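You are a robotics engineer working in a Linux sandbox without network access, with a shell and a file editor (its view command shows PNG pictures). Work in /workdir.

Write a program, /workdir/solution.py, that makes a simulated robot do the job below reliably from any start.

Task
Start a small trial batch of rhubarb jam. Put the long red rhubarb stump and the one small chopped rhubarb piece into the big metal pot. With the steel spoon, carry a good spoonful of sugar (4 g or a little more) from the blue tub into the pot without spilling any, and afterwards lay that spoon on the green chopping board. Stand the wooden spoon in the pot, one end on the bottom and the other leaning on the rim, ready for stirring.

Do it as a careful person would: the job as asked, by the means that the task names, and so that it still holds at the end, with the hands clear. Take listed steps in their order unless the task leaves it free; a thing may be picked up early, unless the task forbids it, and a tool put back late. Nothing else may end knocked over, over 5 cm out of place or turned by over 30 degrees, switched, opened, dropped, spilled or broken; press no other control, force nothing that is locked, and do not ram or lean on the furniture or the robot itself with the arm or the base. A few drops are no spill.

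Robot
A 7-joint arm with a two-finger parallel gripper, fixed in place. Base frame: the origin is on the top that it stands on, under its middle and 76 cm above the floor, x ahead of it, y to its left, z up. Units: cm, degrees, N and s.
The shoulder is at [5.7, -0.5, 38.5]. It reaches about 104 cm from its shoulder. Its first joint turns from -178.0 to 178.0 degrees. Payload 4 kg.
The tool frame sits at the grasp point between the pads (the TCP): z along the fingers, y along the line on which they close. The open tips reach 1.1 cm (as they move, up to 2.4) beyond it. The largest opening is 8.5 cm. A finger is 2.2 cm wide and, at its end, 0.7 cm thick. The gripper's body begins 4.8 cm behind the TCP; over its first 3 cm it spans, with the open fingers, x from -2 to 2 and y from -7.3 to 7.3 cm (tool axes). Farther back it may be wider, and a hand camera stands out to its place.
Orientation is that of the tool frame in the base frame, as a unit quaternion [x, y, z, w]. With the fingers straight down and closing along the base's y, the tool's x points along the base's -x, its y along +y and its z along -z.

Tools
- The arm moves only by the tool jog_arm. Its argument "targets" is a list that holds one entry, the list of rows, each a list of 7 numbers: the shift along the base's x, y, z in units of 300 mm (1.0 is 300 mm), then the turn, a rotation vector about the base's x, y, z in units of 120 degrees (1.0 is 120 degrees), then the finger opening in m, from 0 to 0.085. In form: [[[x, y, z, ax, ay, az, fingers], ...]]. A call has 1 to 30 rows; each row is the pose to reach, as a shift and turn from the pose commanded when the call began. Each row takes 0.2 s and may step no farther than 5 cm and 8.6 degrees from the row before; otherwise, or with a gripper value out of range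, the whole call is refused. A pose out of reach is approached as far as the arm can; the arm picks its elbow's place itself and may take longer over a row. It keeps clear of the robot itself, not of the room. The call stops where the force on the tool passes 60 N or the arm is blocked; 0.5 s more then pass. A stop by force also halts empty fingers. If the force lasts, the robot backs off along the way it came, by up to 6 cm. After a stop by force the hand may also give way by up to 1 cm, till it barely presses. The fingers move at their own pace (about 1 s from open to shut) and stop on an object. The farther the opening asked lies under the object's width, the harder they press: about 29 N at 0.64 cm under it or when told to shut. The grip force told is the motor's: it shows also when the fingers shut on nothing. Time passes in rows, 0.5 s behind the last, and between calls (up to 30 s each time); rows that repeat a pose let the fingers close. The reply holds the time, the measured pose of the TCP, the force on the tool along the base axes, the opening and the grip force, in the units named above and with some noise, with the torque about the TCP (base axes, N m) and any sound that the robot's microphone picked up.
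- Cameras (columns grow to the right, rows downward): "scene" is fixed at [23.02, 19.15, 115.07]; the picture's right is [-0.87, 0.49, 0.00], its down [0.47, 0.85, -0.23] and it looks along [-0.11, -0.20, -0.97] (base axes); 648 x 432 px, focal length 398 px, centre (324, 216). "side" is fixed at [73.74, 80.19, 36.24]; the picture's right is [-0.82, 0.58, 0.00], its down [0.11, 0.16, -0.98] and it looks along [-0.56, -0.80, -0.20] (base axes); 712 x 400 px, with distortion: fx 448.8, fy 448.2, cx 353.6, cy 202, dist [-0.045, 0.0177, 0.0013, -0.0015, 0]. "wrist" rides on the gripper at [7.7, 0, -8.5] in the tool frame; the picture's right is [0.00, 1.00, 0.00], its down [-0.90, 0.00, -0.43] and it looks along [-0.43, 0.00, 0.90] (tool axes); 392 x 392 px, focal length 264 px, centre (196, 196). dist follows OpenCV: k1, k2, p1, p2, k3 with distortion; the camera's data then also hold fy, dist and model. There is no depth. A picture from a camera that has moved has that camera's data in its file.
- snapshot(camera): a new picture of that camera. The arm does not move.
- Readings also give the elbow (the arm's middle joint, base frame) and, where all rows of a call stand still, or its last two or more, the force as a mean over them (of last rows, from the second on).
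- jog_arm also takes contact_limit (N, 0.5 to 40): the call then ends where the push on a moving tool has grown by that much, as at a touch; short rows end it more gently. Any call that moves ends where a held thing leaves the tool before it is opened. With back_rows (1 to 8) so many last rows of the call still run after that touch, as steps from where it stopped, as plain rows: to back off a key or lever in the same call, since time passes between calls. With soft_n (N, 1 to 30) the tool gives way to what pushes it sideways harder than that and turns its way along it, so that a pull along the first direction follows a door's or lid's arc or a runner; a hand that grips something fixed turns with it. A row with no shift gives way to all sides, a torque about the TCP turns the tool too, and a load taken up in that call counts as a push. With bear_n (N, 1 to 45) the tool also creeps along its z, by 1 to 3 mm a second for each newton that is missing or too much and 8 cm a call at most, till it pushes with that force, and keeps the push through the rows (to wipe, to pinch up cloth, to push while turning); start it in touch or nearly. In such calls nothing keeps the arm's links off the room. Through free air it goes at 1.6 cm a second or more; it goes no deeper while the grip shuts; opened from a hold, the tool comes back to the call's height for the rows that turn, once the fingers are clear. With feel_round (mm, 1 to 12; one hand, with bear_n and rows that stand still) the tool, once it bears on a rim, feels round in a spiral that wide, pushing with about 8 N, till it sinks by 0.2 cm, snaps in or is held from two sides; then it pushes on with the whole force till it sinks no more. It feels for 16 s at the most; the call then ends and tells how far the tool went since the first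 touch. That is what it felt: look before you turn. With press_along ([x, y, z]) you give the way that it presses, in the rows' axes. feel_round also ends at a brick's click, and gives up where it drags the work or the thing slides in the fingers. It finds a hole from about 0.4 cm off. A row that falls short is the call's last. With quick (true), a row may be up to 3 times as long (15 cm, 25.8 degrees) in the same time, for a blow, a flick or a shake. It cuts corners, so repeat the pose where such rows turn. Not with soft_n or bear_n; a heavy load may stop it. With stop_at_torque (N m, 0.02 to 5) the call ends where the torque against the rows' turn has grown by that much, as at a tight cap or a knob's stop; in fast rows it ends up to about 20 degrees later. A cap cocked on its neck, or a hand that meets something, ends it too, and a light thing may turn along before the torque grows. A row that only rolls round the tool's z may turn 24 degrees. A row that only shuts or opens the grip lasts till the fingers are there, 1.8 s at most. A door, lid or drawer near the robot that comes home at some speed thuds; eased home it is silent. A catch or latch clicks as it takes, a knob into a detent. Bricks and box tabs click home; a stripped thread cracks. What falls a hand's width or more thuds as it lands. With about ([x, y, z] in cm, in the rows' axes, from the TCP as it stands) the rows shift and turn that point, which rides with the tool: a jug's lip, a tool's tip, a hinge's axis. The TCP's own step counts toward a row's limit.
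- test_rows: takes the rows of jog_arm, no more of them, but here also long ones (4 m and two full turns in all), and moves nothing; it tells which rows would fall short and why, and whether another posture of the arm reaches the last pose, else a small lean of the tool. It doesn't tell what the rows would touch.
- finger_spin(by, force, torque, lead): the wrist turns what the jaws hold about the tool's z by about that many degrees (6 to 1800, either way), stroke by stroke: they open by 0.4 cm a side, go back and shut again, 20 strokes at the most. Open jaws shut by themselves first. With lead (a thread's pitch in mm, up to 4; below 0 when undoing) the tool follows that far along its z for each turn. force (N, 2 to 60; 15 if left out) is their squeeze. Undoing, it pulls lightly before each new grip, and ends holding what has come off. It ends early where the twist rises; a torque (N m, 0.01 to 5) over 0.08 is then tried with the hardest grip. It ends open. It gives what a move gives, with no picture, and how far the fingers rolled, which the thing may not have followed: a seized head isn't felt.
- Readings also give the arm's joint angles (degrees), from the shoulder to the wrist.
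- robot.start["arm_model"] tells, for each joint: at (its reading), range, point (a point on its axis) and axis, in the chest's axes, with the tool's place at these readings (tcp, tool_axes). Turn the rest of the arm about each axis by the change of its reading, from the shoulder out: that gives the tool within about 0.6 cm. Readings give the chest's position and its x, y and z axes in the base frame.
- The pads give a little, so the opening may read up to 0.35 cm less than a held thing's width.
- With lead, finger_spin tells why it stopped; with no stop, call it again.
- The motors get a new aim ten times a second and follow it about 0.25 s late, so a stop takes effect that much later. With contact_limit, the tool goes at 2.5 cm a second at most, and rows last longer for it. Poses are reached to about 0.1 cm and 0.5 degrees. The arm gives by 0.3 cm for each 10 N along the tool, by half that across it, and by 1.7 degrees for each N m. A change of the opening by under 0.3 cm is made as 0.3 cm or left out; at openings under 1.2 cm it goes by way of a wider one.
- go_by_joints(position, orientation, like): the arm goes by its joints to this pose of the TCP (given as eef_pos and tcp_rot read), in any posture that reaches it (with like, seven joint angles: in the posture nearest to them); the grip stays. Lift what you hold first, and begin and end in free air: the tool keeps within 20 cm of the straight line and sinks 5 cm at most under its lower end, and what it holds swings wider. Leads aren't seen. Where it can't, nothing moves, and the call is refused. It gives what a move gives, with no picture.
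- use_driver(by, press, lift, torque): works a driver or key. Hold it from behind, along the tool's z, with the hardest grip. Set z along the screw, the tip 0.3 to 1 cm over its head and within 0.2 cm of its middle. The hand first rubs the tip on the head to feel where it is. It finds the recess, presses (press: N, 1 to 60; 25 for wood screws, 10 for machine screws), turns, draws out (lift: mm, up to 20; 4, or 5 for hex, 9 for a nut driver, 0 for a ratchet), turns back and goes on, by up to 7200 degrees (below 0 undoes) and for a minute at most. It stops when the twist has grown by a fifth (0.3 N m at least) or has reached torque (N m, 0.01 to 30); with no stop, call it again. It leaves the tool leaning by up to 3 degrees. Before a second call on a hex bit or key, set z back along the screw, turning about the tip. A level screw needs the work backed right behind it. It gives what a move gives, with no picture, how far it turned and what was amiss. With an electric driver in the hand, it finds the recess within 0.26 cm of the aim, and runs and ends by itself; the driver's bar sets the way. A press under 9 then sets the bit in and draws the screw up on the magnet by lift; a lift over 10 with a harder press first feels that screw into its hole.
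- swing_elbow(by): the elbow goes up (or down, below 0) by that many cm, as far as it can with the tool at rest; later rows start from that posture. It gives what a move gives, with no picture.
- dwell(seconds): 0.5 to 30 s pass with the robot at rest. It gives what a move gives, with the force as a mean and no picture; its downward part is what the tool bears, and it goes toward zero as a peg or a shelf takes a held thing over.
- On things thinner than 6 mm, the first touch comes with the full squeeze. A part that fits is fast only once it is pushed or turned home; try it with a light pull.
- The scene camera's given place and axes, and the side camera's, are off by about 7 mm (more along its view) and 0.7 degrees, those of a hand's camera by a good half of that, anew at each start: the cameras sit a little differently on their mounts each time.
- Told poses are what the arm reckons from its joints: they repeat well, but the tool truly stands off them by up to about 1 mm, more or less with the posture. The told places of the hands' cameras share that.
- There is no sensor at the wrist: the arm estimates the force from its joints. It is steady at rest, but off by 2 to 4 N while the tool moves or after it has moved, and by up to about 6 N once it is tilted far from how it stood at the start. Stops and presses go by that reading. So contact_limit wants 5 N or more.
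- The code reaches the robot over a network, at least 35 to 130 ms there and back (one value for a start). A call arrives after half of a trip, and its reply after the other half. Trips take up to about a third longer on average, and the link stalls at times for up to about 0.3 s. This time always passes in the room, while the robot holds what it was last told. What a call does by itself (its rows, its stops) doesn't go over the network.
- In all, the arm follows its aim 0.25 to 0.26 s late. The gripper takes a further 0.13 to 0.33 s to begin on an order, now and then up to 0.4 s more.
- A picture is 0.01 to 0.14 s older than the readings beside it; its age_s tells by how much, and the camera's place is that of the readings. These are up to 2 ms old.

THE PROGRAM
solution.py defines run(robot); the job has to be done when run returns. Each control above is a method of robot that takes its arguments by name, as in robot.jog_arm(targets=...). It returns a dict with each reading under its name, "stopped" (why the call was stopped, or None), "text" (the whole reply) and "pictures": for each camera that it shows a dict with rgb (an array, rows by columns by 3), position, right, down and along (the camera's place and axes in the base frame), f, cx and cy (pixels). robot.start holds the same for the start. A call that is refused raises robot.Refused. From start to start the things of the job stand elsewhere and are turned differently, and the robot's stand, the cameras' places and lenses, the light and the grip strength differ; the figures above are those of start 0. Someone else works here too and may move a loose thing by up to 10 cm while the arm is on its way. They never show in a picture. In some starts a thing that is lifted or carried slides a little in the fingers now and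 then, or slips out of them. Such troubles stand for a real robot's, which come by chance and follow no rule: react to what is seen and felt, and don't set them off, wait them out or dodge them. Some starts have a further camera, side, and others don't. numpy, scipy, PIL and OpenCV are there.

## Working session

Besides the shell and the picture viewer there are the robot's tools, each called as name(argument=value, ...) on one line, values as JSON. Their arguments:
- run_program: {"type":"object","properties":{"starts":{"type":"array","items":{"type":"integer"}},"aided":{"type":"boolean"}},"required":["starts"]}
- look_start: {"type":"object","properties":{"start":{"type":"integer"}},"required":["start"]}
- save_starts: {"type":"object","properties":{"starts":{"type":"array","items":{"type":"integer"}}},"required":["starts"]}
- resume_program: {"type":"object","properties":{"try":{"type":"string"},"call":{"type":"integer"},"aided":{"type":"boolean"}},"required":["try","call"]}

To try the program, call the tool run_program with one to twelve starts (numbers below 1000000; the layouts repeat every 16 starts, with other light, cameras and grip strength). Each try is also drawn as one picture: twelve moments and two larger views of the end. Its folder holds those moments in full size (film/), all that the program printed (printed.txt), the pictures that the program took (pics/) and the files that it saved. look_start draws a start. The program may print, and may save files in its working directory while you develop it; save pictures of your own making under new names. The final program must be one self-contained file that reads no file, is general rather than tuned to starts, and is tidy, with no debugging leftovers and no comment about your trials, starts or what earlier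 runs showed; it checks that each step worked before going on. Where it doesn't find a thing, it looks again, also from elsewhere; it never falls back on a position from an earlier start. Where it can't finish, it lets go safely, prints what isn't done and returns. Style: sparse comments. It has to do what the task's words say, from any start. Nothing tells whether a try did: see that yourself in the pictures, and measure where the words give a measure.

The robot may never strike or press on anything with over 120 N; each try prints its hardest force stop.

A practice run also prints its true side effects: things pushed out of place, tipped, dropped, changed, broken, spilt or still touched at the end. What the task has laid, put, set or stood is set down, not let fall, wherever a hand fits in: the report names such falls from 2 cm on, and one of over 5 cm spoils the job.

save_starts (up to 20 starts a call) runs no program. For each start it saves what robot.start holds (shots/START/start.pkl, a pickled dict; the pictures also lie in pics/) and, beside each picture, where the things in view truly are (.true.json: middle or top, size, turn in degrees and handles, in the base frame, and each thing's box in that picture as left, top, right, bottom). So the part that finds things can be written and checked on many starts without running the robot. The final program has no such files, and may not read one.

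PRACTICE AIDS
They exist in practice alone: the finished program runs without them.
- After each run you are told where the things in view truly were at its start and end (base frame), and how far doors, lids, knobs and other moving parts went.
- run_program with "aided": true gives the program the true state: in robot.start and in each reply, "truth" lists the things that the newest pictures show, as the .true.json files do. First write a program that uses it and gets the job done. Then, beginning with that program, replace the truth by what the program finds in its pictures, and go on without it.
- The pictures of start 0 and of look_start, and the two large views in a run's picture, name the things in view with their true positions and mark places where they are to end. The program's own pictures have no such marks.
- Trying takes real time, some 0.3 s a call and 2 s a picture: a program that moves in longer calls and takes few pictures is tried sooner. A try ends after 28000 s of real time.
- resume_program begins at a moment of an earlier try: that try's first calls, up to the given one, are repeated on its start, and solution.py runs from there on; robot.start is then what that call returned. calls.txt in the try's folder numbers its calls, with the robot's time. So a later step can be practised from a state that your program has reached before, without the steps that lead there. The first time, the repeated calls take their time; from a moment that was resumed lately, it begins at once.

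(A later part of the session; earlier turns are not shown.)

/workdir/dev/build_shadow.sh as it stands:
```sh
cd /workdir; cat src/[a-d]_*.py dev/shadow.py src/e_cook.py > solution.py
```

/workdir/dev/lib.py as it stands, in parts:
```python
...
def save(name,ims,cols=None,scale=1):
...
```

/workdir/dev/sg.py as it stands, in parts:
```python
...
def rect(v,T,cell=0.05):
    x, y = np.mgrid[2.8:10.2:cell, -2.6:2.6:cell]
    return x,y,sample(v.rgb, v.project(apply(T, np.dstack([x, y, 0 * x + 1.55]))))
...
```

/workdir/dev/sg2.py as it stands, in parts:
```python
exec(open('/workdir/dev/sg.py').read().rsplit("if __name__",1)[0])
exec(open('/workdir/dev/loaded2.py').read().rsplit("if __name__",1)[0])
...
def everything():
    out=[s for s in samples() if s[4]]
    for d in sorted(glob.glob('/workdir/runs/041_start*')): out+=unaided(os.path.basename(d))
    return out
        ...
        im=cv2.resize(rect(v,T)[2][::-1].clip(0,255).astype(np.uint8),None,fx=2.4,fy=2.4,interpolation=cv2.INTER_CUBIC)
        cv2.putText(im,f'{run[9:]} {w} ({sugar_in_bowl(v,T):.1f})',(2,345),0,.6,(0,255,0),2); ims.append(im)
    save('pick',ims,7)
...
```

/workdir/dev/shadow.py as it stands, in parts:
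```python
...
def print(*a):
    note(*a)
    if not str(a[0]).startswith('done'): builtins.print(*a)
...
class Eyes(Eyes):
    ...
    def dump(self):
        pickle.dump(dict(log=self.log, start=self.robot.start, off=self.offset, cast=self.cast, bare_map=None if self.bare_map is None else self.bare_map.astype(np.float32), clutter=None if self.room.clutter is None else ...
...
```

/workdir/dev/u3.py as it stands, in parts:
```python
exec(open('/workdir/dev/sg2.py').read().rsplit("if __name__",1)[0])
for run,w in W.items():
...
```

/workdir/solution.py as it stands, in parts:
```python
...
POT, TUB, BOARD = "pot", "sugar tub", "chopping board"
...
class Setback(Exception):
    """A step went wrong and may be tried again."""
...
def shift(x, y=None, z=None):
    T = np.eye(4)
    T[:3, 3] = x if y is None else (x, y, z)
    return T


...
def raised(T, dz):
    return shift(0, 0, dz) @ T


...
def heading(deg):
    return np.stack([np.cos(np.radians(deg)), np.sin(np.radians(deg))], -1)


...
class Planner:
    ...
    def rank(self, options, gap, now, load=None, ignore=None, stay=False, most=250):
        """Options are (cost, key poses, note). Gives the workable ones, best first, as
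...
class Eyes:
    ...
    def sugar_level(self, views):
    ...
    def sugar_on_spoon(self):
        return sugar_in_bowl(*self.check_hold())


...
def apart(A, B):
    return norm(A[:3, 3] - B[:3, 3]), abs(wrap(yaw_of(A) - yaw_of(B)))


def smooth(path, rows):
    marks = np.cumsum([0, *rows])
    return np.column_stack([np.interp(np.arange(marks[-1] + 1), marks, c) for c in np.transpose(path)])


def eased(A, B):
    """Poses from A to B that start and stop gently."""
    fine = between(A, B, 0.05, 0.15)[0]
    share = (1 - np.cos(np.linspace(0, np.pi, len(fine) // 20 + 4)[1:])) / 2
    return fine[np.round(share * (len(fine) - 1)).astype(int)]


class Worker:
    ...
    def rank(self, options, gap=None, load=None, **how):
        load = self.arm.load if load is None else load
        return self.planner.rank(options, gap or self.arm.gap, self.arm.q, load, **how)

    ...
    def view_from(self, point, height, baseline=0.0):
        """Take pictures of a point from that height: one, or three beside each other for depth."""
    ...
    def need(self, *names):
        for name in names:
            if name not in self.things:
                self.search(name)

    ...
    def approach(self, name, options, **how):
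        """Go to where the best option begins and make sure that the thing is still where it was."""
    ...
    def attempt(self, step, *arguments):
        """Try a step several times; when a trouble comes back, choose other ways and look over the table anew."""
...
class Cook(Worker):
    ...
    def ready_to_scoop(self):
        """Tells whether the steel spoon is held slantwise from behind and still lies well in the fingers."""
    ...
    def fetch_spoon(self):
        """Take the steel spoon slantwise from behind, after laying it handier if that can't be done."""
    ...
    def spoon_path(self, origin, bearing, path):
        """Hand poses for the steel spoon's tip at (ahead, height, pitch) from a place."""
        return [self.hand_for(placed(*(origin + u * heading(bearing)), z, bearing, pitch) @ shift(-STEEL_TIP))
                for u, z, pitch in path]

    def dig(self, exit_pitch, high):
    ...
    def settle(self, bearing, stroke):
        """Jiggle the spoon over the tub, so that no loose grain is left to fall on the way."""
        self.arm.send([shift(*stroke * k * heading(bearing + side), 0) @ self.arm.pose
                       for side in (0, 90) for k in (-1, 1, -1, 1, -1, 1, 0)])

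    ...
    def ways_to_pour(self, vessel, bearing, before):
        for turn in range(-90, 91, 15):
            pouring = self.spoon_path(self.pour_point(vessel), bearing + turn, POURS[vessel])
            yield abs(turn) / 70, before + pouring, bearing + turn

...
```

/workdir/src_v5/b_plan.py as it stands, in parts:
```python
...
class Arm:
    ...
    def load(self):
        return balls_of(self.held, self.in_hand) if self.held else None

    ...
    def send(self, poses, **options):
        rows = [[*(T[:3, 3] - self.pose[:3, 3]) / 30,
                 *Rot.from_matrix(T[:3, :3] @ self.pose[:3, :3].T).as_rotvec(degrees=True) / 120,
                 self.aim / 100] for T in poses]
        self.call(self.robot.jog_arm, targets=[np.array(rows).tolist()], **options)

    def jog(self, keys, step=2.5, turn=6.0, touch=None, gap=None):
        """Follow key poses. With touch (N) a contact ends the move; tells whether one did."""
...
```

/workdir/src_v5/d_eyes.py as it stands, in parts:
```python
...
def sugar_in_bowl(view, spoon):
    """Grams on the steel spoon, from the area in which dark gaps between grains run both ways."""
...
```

```bash
cd /workdir && cat src/b_plan.py | sed -n '230,344p'; cat > dev/level_test.py <<'EOF'


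class Cook(Cook):
    def scoop(self):
        def options(tub):
            for bearing, high in itertools.product(range(0, 360, 15), (0, 8)):
                keys = self.spoon_path(tub[:2, 3], bearing, [(0, 25 + high, 0), *self.dig(EXIT_PITCH, high)])
                for cost, whole, _ in list(self.ways_to_pour(POT, bearing, keys))[::3]:
                    yield cost + high / 4, whole, (bearing, high)

        _, (bearing, high) = self.approach(TUB, options, ignore=TUB)
        exit_pitch, tub = EXIT_PITCH, self.things[TUB][:2, 3]
        if not self.ready_to_scoop():
            raise Setback("the steel spoon has slid in the fingers")
        path = smooth(self.dig(exit_pitch, high), (5, 5, 6, 4, 5, 5, 10, 4, 5, 6))
        poses, in_hand = self.spoon_path(tub, bearing, path), self.arm.in_hand
        self.arm.jog(poses[:1])
        self.arm.grams = 0.1
        self.arm.jog(poses[1:41], turn=7)
        self.arm.send([shift(*0.7 * k * heading(bearing), 0) @ self.arm.pose for k in (-1, 1, -1, 1, -1, 1, -1, 1, 0)])
        self.arm.jog(poses[41:], turn=7)
        self.settle(bearing, 0.6 if high else 1.0)
        self.arm.jog(eased(self.arm.pose, raised(self.arm.pose, 5.5 - high / 2)))
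        self.arm.grams = max(0.1, self.eyes.sugar_on_spoon())
        print(f"about {self.arm.grams:.1f} g of sugar on the spoon; high {high}; moved {apart(in_hand, self.arm.in_hand)[0]:.2f}")


def run(robot):
    global EXIT_PITCH
    EXIT_PITCH = 40
    c = Cook(robot)
    def one():
        c.need(POT, TUB)
        if c.sugar_level is None:
            c.sugar_level = c.eyes.sugar_level(c.view_from(c.things[TUB][:3, 3] + [0, 0, 10], 24, 2.5))
        for _ in range(3):
            if c.ready_to_scoop(): break
            c.fetch_spoon()
        c.scoop()
    c.attempt(c.survey); c.attempt(one); c.eyes.dump()
EOF
sh dev/build_shadow.sh; cat dev/level_test.py >> solution.py; python3 -c "import solution"
```

```text
        """For each posture the clearance, the lowest point's height, how upright the hand is, and its place."""
        points, _, T = self.kin.forward(q)
        clear, low = self.hand_clearance(T, gap, load, None)
        return np.minimum(clear, self.arm_clearance(points)), low, -T[:, 2, 2], T[:, :3, 3]

    def free(self, route, gap, load, floor, margin):
        clear, low, upright, ends = self.judge(route[[0, -1]], gap, load)
        for a, b in zip(route, route[1:]):
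            c, z, up, tcp = self.judge(np.linspace(a, b, int(abs(b - a).max() / 4) + 2), gap, load)
            need = np.minimum(margin, (clear - 0.3 + 0.2 * norm(tcp[:, None] - ends)).min(1))
            if not ((c > need) & (z > min(low.min() - 0.5, floor)) & (up > upright.min() - 0.25)).all():
                return False
        return True

    def short_route(self, start, goal, gap, load):
        """Postures that keep the tool near the straight line and low, or None."""
        clear, _, _, ends = self.judge(np.array([start, goal]), gap, load)
        share = np.linspace(0, 1, 4)[:, None]
        for arch in (0, 4, 8, 13) if clear.min() > 2 else ():
            q = start + share * (goal - start)
            T = self.kin.forward(q)[2]
            T[1:3, :3, 3] = ends[0] + share[1:3] * (ends[1] - ends[0]) + (0, 0, arch)
            q, reached = self.kin.solve(q, T, 6)
            if reached.all() and self.kin.slack(q).min() > 5 and self.free(q, gap, load, CARRY_Z, 3):
                return list(q[1:])
        return None

    def route(self, start, goal, gap, load, floor):
        """Postures to pass on straight lines in joint space, or None."""
        def length(r):
            return norm(np.diff(self.kin.forward(r)[2][:, :3, 3], axis=0)).sum() + norm(np.diff(r, axis=0)).sum() / 4

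        for margin, spread, count in ((3.5, 12, 1), (3.5, 25, 1), (3.5, 25, 2), (1.5, 20, 1), (1.5, 35, 2)):
            if self.free(np.array([start, goal]), gap, load, floor, margin):
                return [goal]
            share = np.sort(self.rng.uniform(0.1, 0.9, (300, count, 1)), 1)
            vias = start + share * (goal - start) + self.rng.normal(0, spread, (300, count, 7))
            c, z, _, _ = self.judge(vias, gap, load)
            good = ((c > margin) & (z > floor)).reshape(300, count) & (self.kin.slack(vias) > 5)
            for r in sorted((np.vstack([start, v, goal]) for v in vias[good.all(1)]), key=length)[:40]:
                if self.free(r, gap, load, floor, margin):
                    return list(r[1:])
        return None


class Arm:
    def __init__(self, robot, room):
        self.robot, self.room = robot, room
        self.kin = Kinematics(robot.start)
        self.aim = OPEN
        self.held = self.in_hand = self.as_taken = None
        self.grams = 0
        self.note(robot.start)

    def note(self, reply):
        self.pose = shift(np.array(reply["eef_pos"], float))
        self.pose[:3, :3] = Rot.from_quat(reply["tcp_rot"]).as_matrix()
        self.q = np.array(reply["joint angles"], float)
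        self.gap = reply["finger_gap"]
        self.stopped = reply["stopped"]
        if self.held and self.gap < 0.25:
            name, self.held, self.grams = self.held, None, 0
            self.room.lost[name] = self.pose @ self.in_hand
            self.room.left_spots[name].append(self.room.lost[name][:2, 3])
            raise Setback(f"the {name} slipped out of the fingers")

    def call(self, control, **arguments):
        try:
            self.note(control(**arguments))
        except self.robot.Refused as refusal:
            raise Setback(f"a move was refused: {refusal}")

    @property
    def load(self):
        return balls_of(self.held, self.in_hand) if self.held else None

    @property
    def released(self):
        return min(OPEN, self.gap + 1.8)

    def send(self, poses, **options):
        rows = [[*(T[:3, 3] - self.pose[:3, 3]) / 30,
                 *Rot.from_matrix(T[:3, :3] @ self.pose[:3, :3].T).as_rotvec(degrees=True) / 120,
                 self.aim / 100] for T in poses]
        self.call(self.robot.jog_arm, targets=[np.array(rows).tolist()], **options)

    def jog(self, keys, step=2.5, turn=6.0, touch=None, gap=None):
        """Follow key poses. With touch (N) a contact ends the move; tells whether one did."""
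        self.aim = gap or self.aim
        keys = [self.pose, *keys]
        poses = np.concatenate([between(a, b, step, turn)[0] for a, b in zip(keys, keys[1:])])
        for part in np.array_split(poses, -(-len(poses) // 30)):
            self.send(part, **({"contact_limit": touch} if touch else {}))
            if self.stopped and touch:
                return True
            if self.stopped:
                raise Setback(f"the arm was stopped: {self.stopped}")
            if norm(self.pose[:3, 3] - part[-1][:3, 3]) > 1.0:
                raise Setback("the arm fell short of its aim")
        return False

    def fingers(self, gap):
        if gap != self.aim:
            self.aim = gap
            self.send([self.pose] * 3)

    def travel(self, route):
        for a, b in zip([self.q, *route], route):
            legs = int(np.ceil((abs(b - a) / [45, 45, 60, 45, 60, 45, 120]).max()))
            for q in np.linspace(a, b, legs + 1)[1:]:
                T = self.kin.forward(q)[2][0]
                self.call(self.robot.go_by_joints, position=T[:3, 3].tolist(), like=q.tolist(),
                          orientation=Rot.from_matrix(T[:3, :3]).as_quat().tolist())
                if self.stopped:
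                    raise Setback(f"the arm was stopped: {self.stopped}")
```

run_program(starts=[117,118,119,120,121,122,124,125,126,127,128,132], aided=true)

```text
start 117: the program ran to its end; ended at 179 s after 98 calls; force stops 0; side effects: spilled 8 ml or g; spilled 8 ml, and the words allow no drop; dessert spoon is still touched; something was spilt; picture: runs/046_start117/film.png
truly, at the start (base frame, cm): rhubarb stump middle [40.0, 23.3, 1.7], turned -76.0 degrees; stock pot middle [33.0, -9.0, 8.0], turned -45.0 degrees; rhubarb piece middle [32.2, 29.3, 1.6], turned -55.0 degrees; spoon middle [10.9, 34.5, 0.9], turned 80.0 degrees; sugar tub middle [18.0, -25.0, 7.3], turned -90.0 degrees; chopping board middle [32.6, 32.9, 0.4], turned -89.0 degrees; wooden spoon middle [32.0, 13.0, 0.8], turned 0.0 degrees; pot top [33.0, -9.0, 0.5], turned -45.0 degrees; rhubarb stalk middle [29.8, 58.7, 20.2], turned -89.0 degrees; rhubarb stalk middle [22.1, 62.8, 26.8], turned -81.0 degrees; rhubarb stalk middle [31.3, 67.0, 24.1], turned -28.0 degrees; rhubarb stalk middle [20.4, 60.2, 19.9], turned -140.0 degrees; rhubarb stalk middle [32.3, 66.1, 20.7], turned -71.0 degrees; rhubarb stalk middle [26.2, 67.6, 23.6], turned -17.0 degrees; rhubarb stalk middle [23.9, 58.9, 14.2], turned -85.0 degrees
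truly, at the end (base frame, cm): rhubarb stump middle [40.0, 23.3, 1.7], turned -76.0 degrees; stock pot middle [33.0, -9.0, 8.0], turned -45.0 degrees; rhubarb piece middle [32.2, 29.3, 1.6], turned -55.0 degrees; spoon middle [13.1, -29.9, 24.8], turned 45.0 degrees; sugar tub middle [18.0, -25.0, 7.3], turned -90.0 degrees; chopping board middle [32.6, 32.9, 0.4], turned -89.0 degrees; wooden spoon middle [32.0, 13.0, 0.8], turned 0.0 degrees; pot top [33.0, -9.0, 0.5], turned -45.0 degrees
truly, parts that move: bucket handle turns from 0 (shut) to 251 (open) degrees: -0 at the start, -0 to -0 on the way, -0 at the end; shutter button slides from 0 (shut) to 2 (open) mm: -0 at the start, -0 to -0 on the way, -0 at the end
about 4.4 g of sugar on the spoon; high 0; moved 0.00

start 118: the program ran to its end; ended at 251 s after 127 calls; force stops 0; side effects: spilled 6 ml or g; spilled 6 ml, and the words allow no drop; dessert spoon is still touched; something was spilt; picture: runs/046_start118/film.png
truly, at the start (base frame, cm): rhubarb stump middle [40.0, 23.3, 1.7], turned -76.0 degrees; stock pot middle [33.0, -9.0, 8.0], turned -45.0 degrees; rhubarb piece middle [32.2, 29.3, 1.6], turned -55.0 degrees; spoon middle [13.7, 27.6, 0.9], turned -90.0 degrees; sugar tub middle [18.0, -25.0, 7.3], turned -90.0 degrees; chopping board middle [32.6, 32.9, 0.4], turned -89.0 degrees; wooden spoon middle [32.0, 13.0, 0.8], turned 0.0 degrees; pot top [33.0, -9.0, 0.5], turned -45.0 degrees
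truly, at the end (base frame, cm): rhubarb stump middle [40.0, 23.3, 1.7], turned -76.0 degrees; stock pot middle [33.0, -9.0, 8.0], turned -45.0 degrees; rhubarb piece middle [32.2, 29.3, 1.6], turned -55.0 degrees; spoon middle [13.1, -29.8, 24.7], turned 46.0 degrees; sugar tub middle [18.0, -25.0, 7.3], turned -90.0 degrees; chopping board middle [32.6, 32.9, 0.4], turned -89.0 degrees; wooden spoon middle [32.0, 13.0, 0.8], turned 0.0 degrees; pot top [33.0, -9.0, 0.5], turned -45.0 degrees
truly, parts that move: shutter button slides from 0 (shut) to 2 (open) mm: -0 at the start, -0 to -0 on the way, -0 at the end; bucket handle turns from 0 (shut) to 251 (open) degrees: -0 at the start, -0 to -0 on the way, -0 at the end
setback: the steel spoon has been moved
about 4.1 g of sugar on the spoon; high 0; moved 0.00

start 119: the program ran to its end; ended at 192 s after 102 calls; force stops 0; side effects: spilled 5 ml or g; spilled 5 ml, and the words allow no drop; dessert spoon is still touched; something was spilt; picture: runs/046_start119/film.png
truly, at the start (base frame, cm): rhubarb stump middle [40.0, 23.3, 1.7], turned -76.0 degrees; stock pot middle [33.0, -9.0, 8.0], turned -45.0 degrees; rhubarb piece middle [32.2, 29.3, 1.6], turned -55.0 degrees; spoon middle [-4.9, 36.8, 0.9], turned -160.0 degrees; sugar tub middle [18.0, -25.0, 7.3], turned -90.0 degrees; chopping board middle [32.6, 32.9, 0.4], turned -89.0 degrees; wooden spoon middle [32.0, 13.0, 0.8], turned 0.0 degrees; pot top [33.0, -9.0, 0.5], turned -45.0 degrees
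truly, at the end (base frame, cm): rhubarb stump middle [40.0, 23.3, 1.7], turned -76.0 degrees; stock pot middle [33.0, -9.0, 8.0], turned -45.0 degrees; rhubarb piece middle [32.2, 29.3, 1.6], turned -55.0 degrees; spoon middle [12.8, -30.1, 24.4], turned 45.0 degrees; sugar tub middle [18.0, -25.0, 7.3], turned -90.0 degrees; chopping board middle [32.6, 32.9, 0.4], turned -89.0 degrees; wooden spoon middle [32.0, 13.0, 0.8], turned 0.0 degrees; pot top [33.0, -9.0, 0.5], turned -45.0 degrees
truly, parts that move: shutter button slides from 0 (shut) to 2 (open) mm: -0 at the start, -0 to -0 on the way, -0 at the end; bucket handle turns from 0 (shut) to 251 (open) degrees: -0 at the start, -0 to -0 on the way, -0 at the end
about 3.3 g of sugar on the spoon; high 0; moved 0.59

start 120: the program ran to its end; ended at 189 s after 99 calls; force stops 0; side effects: spilled 8 ml or g; spilled 8 ml, and the words allow no drop; dessert spoon is still touched; something was spilt; picture: runs/046_start120/film.png
truly, at the start (base frame, cm): rhubarb stump middle [40.0, 23.3, 1.7], turned -76.0 degrees; stock pot middle [33.0, -9.0, 8.0], turned -45.0 degrees; rhubarb piece middle [32.2, 29.3, 1.6], turned -55.0 degrees; spoon middle [1.6, 35.3, 0.9], turned 106.0 degrees; sugar tub middle [18.0, -25.0, 7.3], turned -90.0 degrees; chopping board middle [32.6, 32.9, 0.4], turned -89.0 degrees; wooden spoon middle [32.0, 13.0, 0.8], turned 0.0 degrees; pot top [33.0, -9.0, 0.5], turned -45.0 degrees; rhubarb stalk middle [29.8, 58.7, 20.2], turned -89.0 degrees; rhubarb stalk middle [22.0, 62.8, 26.8], turned -81.0 degrees; rhubarb stalk middle [20.4, 60.2, 19.9], turned -140.0 degrees; rhubarb stalk middle [31.3, 67.0, 24.1], turned -28.0 degrees;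 rhubarb stalk middle [26.1, 67.6, 23.6], turned -17.0 degrees; rhubarb stalk middle [32.3, 66.1, 20.7], turned -71.0 degrees; rhubarb stalk middle [23.9, 58.9, 14.2], turned -85.0 degrees; rhubarb stalk middle [17.3, 64.8, 19.9], turned 171.0 degrees
truly, at the end (base frame, cm): rhubarb stump middle [40.0, 23.3, 1.7], turned -76.0 degrees; stock pot middle [33.0, -9.0, 8.0], turned -45.0 degrees; rhubarb piece middle [32.2, 29.3, 1.6], turned -55.0 degrees; spoon middle [13.0, -29.7, 24.8], turned 45.0 degrees; sugar tub middle [18.0, -25.0, 7.3], turned -90.0 degrees; chopping board middle [32.6, 32.9, 0.4], turned -89.0 degrees; wooden spoon middle [32.0, 13.0, 0.8], turned 0.0 degrees; pot top [33.0, -9.0, 0.5], turned -45.0 degrees
truly, parts that move: bucket handle turns from 0 (shut) to 251 (open) degrees: -0 at the start, -0 to -0 on the way, -0 at the end; shutter button slides from 0 (shut) to 2 (open) mm: -0 at the start, -0 to -0 on the way, -0 at the end
about 6.7 g of sugar on the spoon; high 0; moved 0.00

start 121: the program ran to its end; ended at 192 s after 100 calls; force stops 0; side effects: spilled 6 ml or g; spilled 6 ml, and the words allow no drop; dessert spoon is still touched; something was spilt; picture: runs/046_start121/film.png
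truly, at the start (base frame, cm): rhubarb stump middle [40.0, 23.3, 1.7], turned -76.0 degrees; stock pot middle [33.0, -9.0, 8.0], turned -45.0 degrees; rhubarb piece middle [32.2, 29.3, 1.6], turned -55.0 degrees; spoon middle [1.9, 38.2, 0.9], turned -11.0 degrees; sugar tub middle [18.0, -25.0, 7.3], turned -90.0 degrees; chopping board middle [32.6, 32.9, 0.4], turned -89.0 degrees; wooden spoon middle [32.0, 13.0, 0.8], turned 0.0 degrees; pot top [33.0, -9.0, 0.5], turned -45.0 degrees
truly, at the end (base frame, cm): rhubarb stump middle [40.0, 23.3, 1.7], turned -76.0 degrees; stock pot middle [33.0, -9.0, 8.0], turned -45.0 degrees; rhubarb piece middle [32.2, 29.3, 1.6], turned -55.0 degrees; spoon middle [22.8, -20.3, 24.7], turned -135.0 degrees; sugar tub middle [18.0, -25.0, 7.3], turned -90.0 degrees; chopping board middle [32.6, 32.9, 0.4], turned -89.0 degrees; wooden spoon middle [32.0, 13.0, 0.8], turned 0.0 degrees; pot top [33.0, -9.0, 0.5], turned -45.0 degrees
truly, parts that move: shutter button slides from 0 (shut) to 2 (open) mm: -0 at the start, -0 to -0 on the way, -0 at the end; bucket handle turns from 0 (shut) to 251 (open) degrees: -0 at the start, -0 to -0 on the way, -0 at the end
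about 4.6 g of sugar on the spoon; high 0; moved 0.00

start 122: the program ran to its end; ended at 178 s after 98 calls; force stops 0; side effects: spilled 6 ml or g; spilled 6 ml, and the words allow no drop; dessert spoon is still touched; something was spilt; picture: runs/046_start122/film.png
truly, at the start (base frame, cm): rhubarb stump middle [40.0, 28.3, 1.7], turned -76.0 degrees; stock pot middle [33.0, -4.0, 8.0], turned -45.0 degrees; rhubarb piece middle [32.2, 34.3, 1.6], turned -55.0 degrees; spoon middle [6.2, 27.3, 0.9], turned 128.0 degrees; sugar tub middle [18.0, -20.0, 7.3], turned -90.0 degrees; chopping board middle [32.6, 37.9, 0.4], turned -89.0 degrees; wooden spoon middle [32.0, 18.0, 0.8], turned 0.0 degrees; pot top [33.0, -4.0, 0.5], turned -45.0 degrees
truly, at the end (base frame, cm): rhubarb stump middle [40.0, 28.3, 1.7], turned -76.0 degrees; stock pot middle [33.0, -4.0, 8.0], turned -45.0 degrees; rhubarb piece middle [32.2, 34.3, 1.6], turned -55.0 degrees; spoon middle [12.8, -25.0, 24.5], turned 46.0 degrees; sugar tub middle [18.0, -20.0, 7.3], turned -90.0 degrees; chopping board middle [32.6, 37.9, 0.4], turned -89.0 degrees; wooden spoon middle [32.0, 18.0, 0.8], turned 0.0 degrees; pot top [33.0, -4.0, 0.5], turned -45.0 degrees
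truly, parts that move: shutter button slides from 0 (shut) to 2 (open) mm: -0 at the start, -0 to -0 on the way, -0 at the end
about 5.9 g of sugar on the spoon; high 0; moved 0.40

start 124: the program ran to its end; ended at 152 s after 80 calls; force stops 0; side effects: spilled 7 ml or g; spilled 7 ml, and the words allow no drop; dessert spoon is still touched; something was spilt; picture: runs/046_start124/film.png
truly, at the start (base frame, cm): rhubarb stump middle [40.0, 28.3, 1.7], turned -76.0 degrees; stock pot middle [33.0, -4.0, 8.0], turned -45.0 degrees; rhubarb piece middle [32.2, 34.3, 1.6], turned -55.0 degrees; spoon middle [9.1, 33.7, 0.9], turned 163.0 degrees; sugar tub middle [18.0, -20.0, 7.3], turned -90.0 degrees; chopping board middle [32.6, 37.9, 0.4], turned -89.0 degrees; wooden spoon middle [32.0, 18.0, 0.8], turned 0.0 degrees; pot top [33.0, -4.0, 0.5], turned -45.0 degrees
truly, at the end (base frame, cm): rhubarb stump middle [40.0, 28.3, 1.7], turned -76.0 degrees; stock pot middle [33.0, -4.0, 8.0], turned -45.0 degrees; rhubarb piece middle [32.2, 34.3, 1.6], turned -55.0 degrees; spoon middle [13.0, -24.8, 24.8], turned 45.0 degrees; sugar tub middle [18.0, -20.0, 7.3], turned -90.0 degrees; chopping board middle [32.6, 37.9, 0.4], turned -89.0 degrees; wooden spoon middle [32.0, 18.0, 0.8], turned 0.0 degrees; pot top [33.0, -4.0, 0.5], turned -45.0 degrees
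truly, parts that move: shutter button slides from 0 (shut) to 2 (open) mm: -0 at the start, -0 to -0 on the way, -0 at the end
about 5.7 g of sugar on the spoon; high 0; moved 0.00

start 125: the program ran to its end; ended at 188 s after 101 calls; force stops 0; side effects: spilled 8 ml or g; spilled 8 ml, and the words allow no drop; dessert spoon is still touched; something was spilt; picture: runs/046_start125/film.png
truly, at the start (base frame, cm): rhubarb stump middle [40.0, 28.3, 1.7], turned -76.0 degrees; stock pot middle [33.0, -4.0, 8.0], turned -45.0 degrees; rhubarb piece middle [32.2, 34.3, 1.6], turned -55.0 degrees; spoon middle [7.7, 35.7, 0.9], turned -127.0 degrees; sugar tub middle [18.0, -20.0, 7.3], turned -90.0 degrees; chopping board middle [32.6, 37.9, 0.4], turned -89.0 degrees; wooden spoon middle [32.0, 18.0, 0.8], turned 0.0 degrees; pot top [33.0, -4.0, 0.5], turned -45.0 degrees
truly, at the end (base frame, cm): rhubarb stump middle [40.0, 28.3, 1.7], turned -76.0 degrees; stock pot middle [33.0, -4.0, 8.0], turned -45.0 degrees; rhubarb piece middle [32.2, 34.3, 1.6], turned -55.0 degrees; spoon middle [13.2, -24.9, 24.7], turned 45.0 degrees; sugar tub middle [18.0, -20.0, 7.3], turned -90.0 degrees; chopping board middle [32.6, 37.9, 0.4], turned -89.0 degrees; wooden spoon middle [32.0, 18.0, 0.8], turned 0.0 degrees; pot top [33.0, -4.0, 0.5], turned -45.0 degrees
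truly, parts that move: bucket handle turns from 0 (shut) to 251 (open) degrees: -0 at the start, -0 to -0 on the way, -0 at the end
about 6.2 g of sugar on the spoon; high 0; moved 0.00

start 126: the program ran to its end; ended at 190 s after 100 calls; force stops 0; side effects: spilled 8 ml or g; spilled 8 ml, and the words allow no drop; dessert spoon is still touched; something was spilt; picture: runs/046_start126/film.png
truly, at the start (base frame, cm): rhubarb stump middle [40.0, 23.3, 1.7], turned -76.0 degrees; stock pot middle [33.0, -9.0, 8.0], turned -45.0 degrees; rhubarb piece middle [32.2, 29.3, 1.6], turned -55.0 degrees; spoon middle [5.0, 39.7, 0.9], turned 176.0 degrees; sugar tub middle [18.0, -25.0, 7.3], turned -90.0 degrees; chopping board middle [32.6, 32.9, 0.4], turned -89.0 degrees; wooden spoon middle [32.0, 13.0, 0.8], turned 0.0 degrees; pot top [33.0, -9.0, 0.5], turned -45.0 degrees
truly, at the end (base frame, cm): rhubarb stump middle [40.0, 23.3, 1.7], turned -76.0 degrees; stock pot middle [33.0, -9.0, 8.0], turned -45.0 degrees; rhubarb piece middle [32.2, 29.3, 1.6], turned -55.0 degrees; spoon middle [13.1, -29.7, 24.6], turned 45.0 degrees; sugar tub middle [18.0, -25.0, 7.3], turned -90.0 degrees; chopping board middle [32.6, 32.9, 0.4], turned -89.0 degrees; wooden spoon middle [32.0, 13.0, 0.8], turned 0.0 degrees; pot top [33.0, -9.0, 0.5], turned -45.0 degrees
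truly, parts that move: shutter button slides from 0 (shut) to 2 (open) mm: -0 at the start, -0 to -0 on the way, -0 at the end
about 5.9 g of sugar on the spoon; high 0; moved 0.00

start 127: the program ran to its end; ended at 204 s after 102 calls; force stops 0; side effects: spilled 6 ml or g; spilled 6 ml, and the words allow no drop; dessert spoon is still touched; something was spilt; picture: runs/046_start127/film.png
truly, at the start (base frame, cm): rhubarb stump middle [40.0, 18.3, 1.7], turned -76.0 degrees; stock pot middle [33.0, -14.0, 8.0], turned -45.0 degrees; rhubarb piece middle [32.2, 24.3, 1.6], turned -55.0 degrees; spoon middle [4.0, 31.1, 0.9], turned -33.0 degrees; sugar tub middle [18.0, -30.0, 7.3], turned -90.0 degrees; chopping board middle [32.6, 27.9, 0.4], turned -89.0 degrees; wooden spoon middle [32.0, 8.0, 0.8], turned 0.0 degrees; pot top [33.0, -14.0, 0.5], turned -45.0 degrees
truly, at the end (base frame, cm): rhubarb stump middle [40.0, 18.3, 1.7], turned -76.0 degrees; stock pot middle [33.0, -14.0, 8.0], turned -45.0 degrees; rhubarb piece middle [32.2, 24.3, 1.6], turned -55.0 degrees; spoon middle [12.7, -35.0, 24.5], turned 45.0 degrees; sugar tub middle [18.0, -30.0, 7.3], turned -90.0 degrees; chopping board middle [32.6, 27.9, 0.4], turned -89.0 degrees; wooden spoon middle [32.0, 8.0, 0.8], turned 0.0 degrees; pot top [33.0, -14.0, 0.5], turned -45.0 degrees
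truly, parts that move: shutter button slides from 0 (shut) to 2 (open) mm: -0 at the start, -0 to -0 on the way, -0 at the end; bucket handle turns from 0 (shut) to 251 (open) degrees: -0 at the start, -0 to -0 on the way, -0 at the end
about 6.1 g of sugar on the spoon; high 0; moved 0.33

start 128: the program ran to its end; ended at 168 s after 84 calls; force stops 0; side effects: spilled 4 ml or g; spilled 4 ml, and the words allow no drop; dessert spoon is still touched; something was spilt; picture: runs/046_start128/film.png
truly, at the start (base frame, cm): rhubarb stump middle [40.0, 18.3, 1.7], turned -76.0 degrees; stock pot middle [33.0, -14.0, 8.0], turned -45.0 degrees; rhubarb piece middle [32.2, 24.3, 1.6], turned -55.0 degrees; spoon middle [-4.0, 26.6, 0.9], turned -90.0 degrees; sugar tub middle [18.0, -30.0, 7.3], turned -90.0 degrees; chopping board middle [32.6, 27.9, 0.4], turned -89.0 degrees; wooden spoon middle [32.0, 8.0, 0.8], turned 0.0 degrees; pot top [33.0, -14.0, 0.5], turned -45.0 degrees
truly, at the end (base frame, cm): rhubarb stump middle [40.0, 18.3, 1.7], turned -76.0 degrees; stock pot middle [33.0, -14.0, 8.0], turned -45.0 degrees; rhubarb piece middle [32.2, 24.3, 1.6], turned -55.0 degrees; spoon middle [13.1, -35.1, 24.7], turned 45.0 degrees; sugar tub middle [18.0, -30.0, 7.3], turned -90.0 degrees; chopping board middle [32.6, 27.9, 0.4], turned -89.0 degrees; wooden spoon middle [32.0, 8.0, 0.8], turned 0.0 degrees; pot top [33.0, -14.0, 0.5], turned -45.0 degrees
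truly, parts that move: shutter button slides from 0 (shut) to 2 (open) mm: -0 at the start, -0 to -0 on the way, -0 at the end; bucket handle turns from 0 (shut) to 251 (open) degrees: -0 at the start, -0 to -0 on the way, -0 at the end
about 3.9 g of sugar on the spoon; high 0; moved 0.24

start 132: the program ran to its end; ended at 136 s after 78 calls; force stops 0; side effects: spilled 5 ml or g; spilled 5 ml, and the words allow no drop; dessert spoon is still touched; something was spilt; picture: runs/046_start132/film.png
truly, at the start (base frame, cm): rhubarb stump middle [16.7, 40.0, 1.7], turned 14.0 degrees; stock pot middle [49.0, 33.0, 8.0], turned 45.0 degrees; rhubarb piece middle [10.7, 32.2, 1.6], turned 35.0 degrees; spoon middle [22.9, 1.4, 0.9], turned -175.0 degrees; sugar tub middle [65.0, 18.0, 7.3], turned 0.0 degrees; chopping board middle [7.1, 32.6, 0.4], turned 1.0 degrees; wooden spoon middle [27.0, 32.0, 0.8], turned 90.0 degrees; pot top [49.0, 33.0, 0.5], turned 45.0 degrees
truly, at the end (base frame, cm): rhubarb stump middle [16.7, 40.0, 1.7], turned 14.0 degrees; stock pot middle [49.0, 33.0, 8.0], turned 45.0 degrees; rhubarb piece middle [10.7, 32.2, 1.6], turned 35.0 degrees; spoon middle [60.0, 22.8, 24.7], turned -44.0 degrees; sugar tub middle [65.0, 18.0, 7.3], turned 0.0 degrees; chopping board middle [7.1, 32.6, 0.4], turned 1.0 degrees; wooden spoon middle [27.0, 32.0, 0.8], turned 90.0 degrees
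about 5.2 g of sugar on the spoon; high 0; moved 0.00
```

```bash
cd /workdir && python3 - <<'EOF'
import json
W=json.load(open('dev/weights.json'))
for s,w in zip([117,118,119,120,121,122,124,125,126,127,128,132],[8,6,5,8,6,6,7,8,8,6,4,5]): W[f'046_start{s}']=w
json.dump(W,open('dev/weights.json','w'))
EOF
cat > dev/u4.py <<'EOF'
exec(open('/workdir/dev/sg2.py').read().rsplit("if __name__",1)[0])
ims=[]
for run,v,T,g,w in sorted([s for s in everything() if s[4] and s[0].startswith(sys.argv[1])],key=lambda s:s[4]):
    im=cv2.resize(rect(v,T)[2][::-1].clip(0,255).astype(np.uint8),None,fx=3,fy=3,interpolation=cv2.INTER_CUBIC)
    cv2.putText(im,f'{run[9:]} {w} ({sugar_in_bowl(v,T):.1f})',(2,435),0,.6,(0,255,0),2); ims.append(im)
save('pick',ims,6)
EOF
python3 dev/u4.py 046
```

```text
(no output)
```

View /workdir/pics/pick.png

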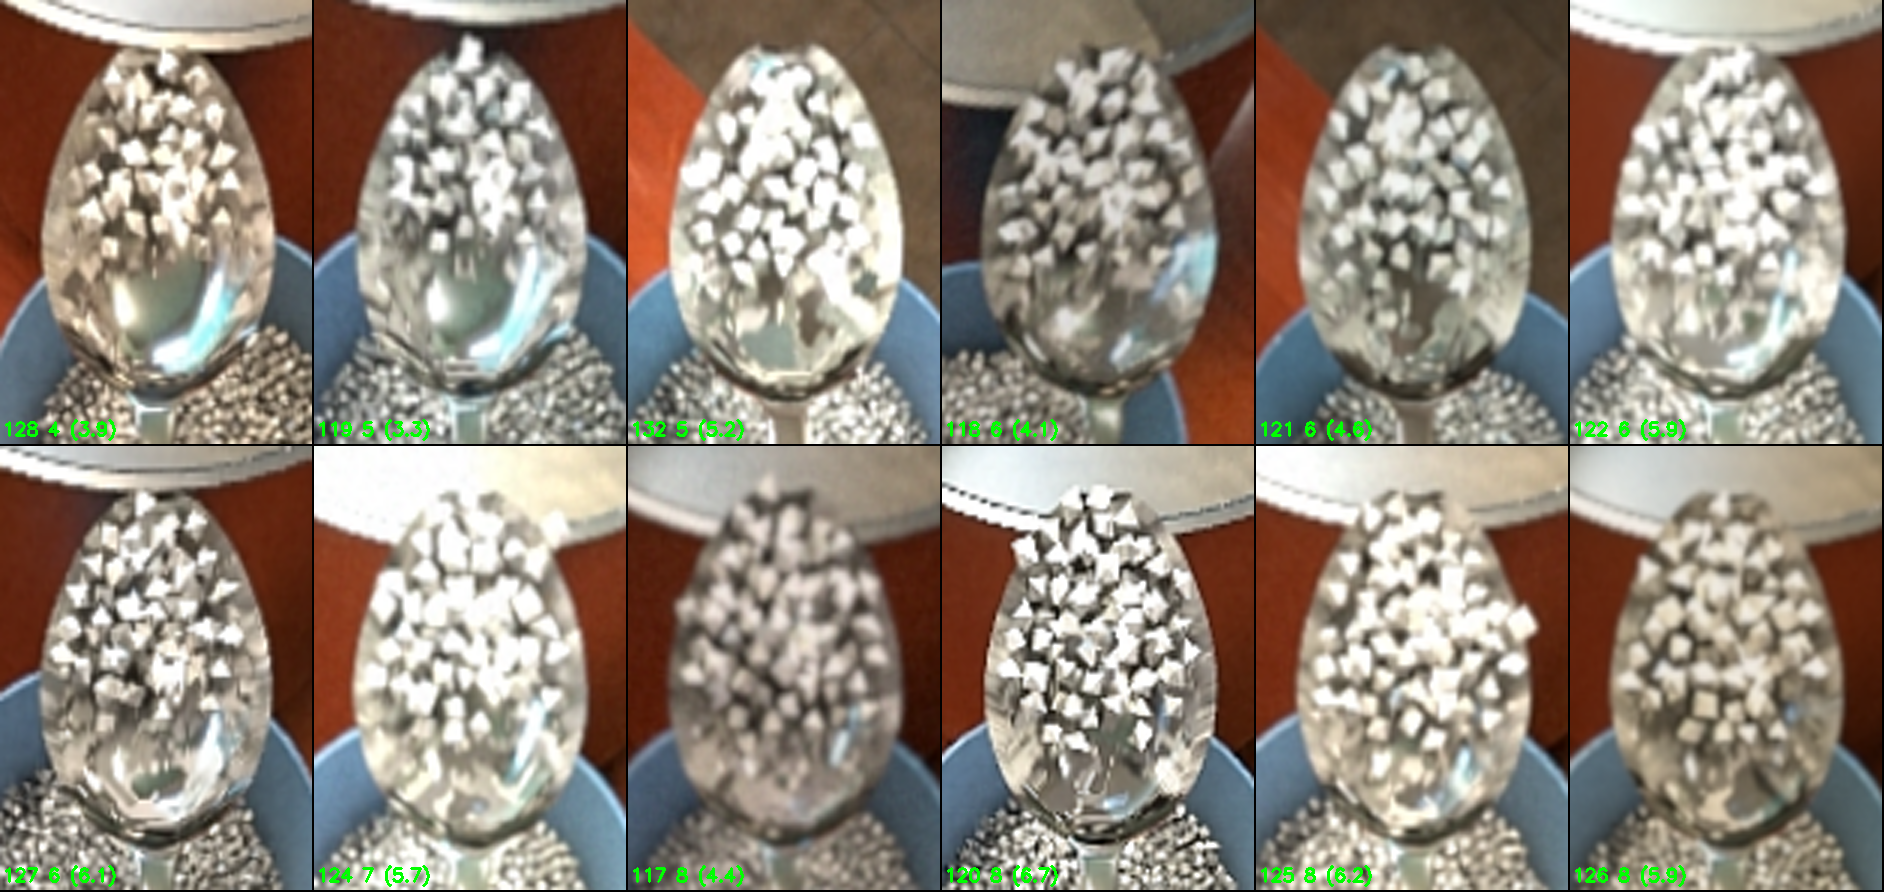

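```bash
cd /workdir && cat > dev/data_test.py <<'EOF'


class Cook(Cook):
    def tagged(self, tag):
        g = self.eyes.sugar_on_spoon(); self.eyes.last.entry['tag'] = tag
        return g

    def scoop(self):
        def options(tub):
            for bearing, high in itertools.product(range(0, 360, 15), (0, 8)):
                keys = self.spoon_path(tub[:2, 3], bearing, [(0, 25 + high, 0), *self.dig(EXIT_PITCH, high)])
                for cost, whole, _ in list(self.ways_to_pour(POT, bearing, keys))[::3]:
                    yield cost + high / 4, whole, (bearing, high)

        _, (bearing, high) = self.approach(TUB, options, ignore=TUB)
        exit_pitch, tub = EXIT_PITCH, self.things[TUB][:2, 3]
        if not self.ready_to_scoop():
            raise Setback("the steel spoon has slid in the fingers")
        path = smooth(self.dig(exit_pitch, high), (5, 5, 6, 4, 5, 5, 10, 4, 5, 6))
        poses = self.spoon_path(tub, bearing, path)
        self.arm.jog([raised(poses[0], 5.5 - high / 2)])
        self.tagged('empty')
        poses, in_hand = self.spoon_path(tub, bearing, path), self.arm.in_hand
        self.arm.jog(poses[:1])
        self.arm.grams = 0.1
        self.arm.jog(poses[1:], turn=7)
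        self.settle(bearing, 0.6 if high else 1.0)
        self.arm.jog(eased(self.arm.pose, raised(self.arm.pose, 5.5 - high / 2)))
        g = self.tagged('loaded')
        print(f"about {g:.1f} g; pitch {EXIT_PITCH} high {high}; moved {apart(in_hand, self.arm.in_hand)[0]:.2f}")
        here = self.arm.pose
        options = [(0, [here, self.spoon_path(tub + 2.5 * heading(bearing), bearing + t, [(0, 25 + high, 0)])[0]], None) for t in (-35, 35)]
        ranked = self.rank(options, stay=True, ignore=TUB)
        if ranked:
            self.arm.jog(eased(here, ranked[0][1][1]))
            self.tagged('turned')


def run(robot):
    global EXIT_PITCH
    EXIT_PITCH = PITCH
    c = Cook(robot)
    def one():
        c.need(POT, TUB)
        if c.sugar_level is None:
            c.sugar_level = c.eyes.sugar_level(c.view_from(c.things[TUB][:3, 3] + [0, 0, 10], 24, 2.5))
        for _ in range(3):
            if c.ready_to_scoop(): break
            c.fetch_spoon()
        c.scoop()
    c.attempt(c.survey); c.attempt(one); c.eyes.dump()
EOF
sh dev/build_shadow.sh; cat dev/data_test.py >> solution.py; echo 'PITCH = 46' >> solution.py; python3 -c "import solution"
```

```text
(no output)
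```

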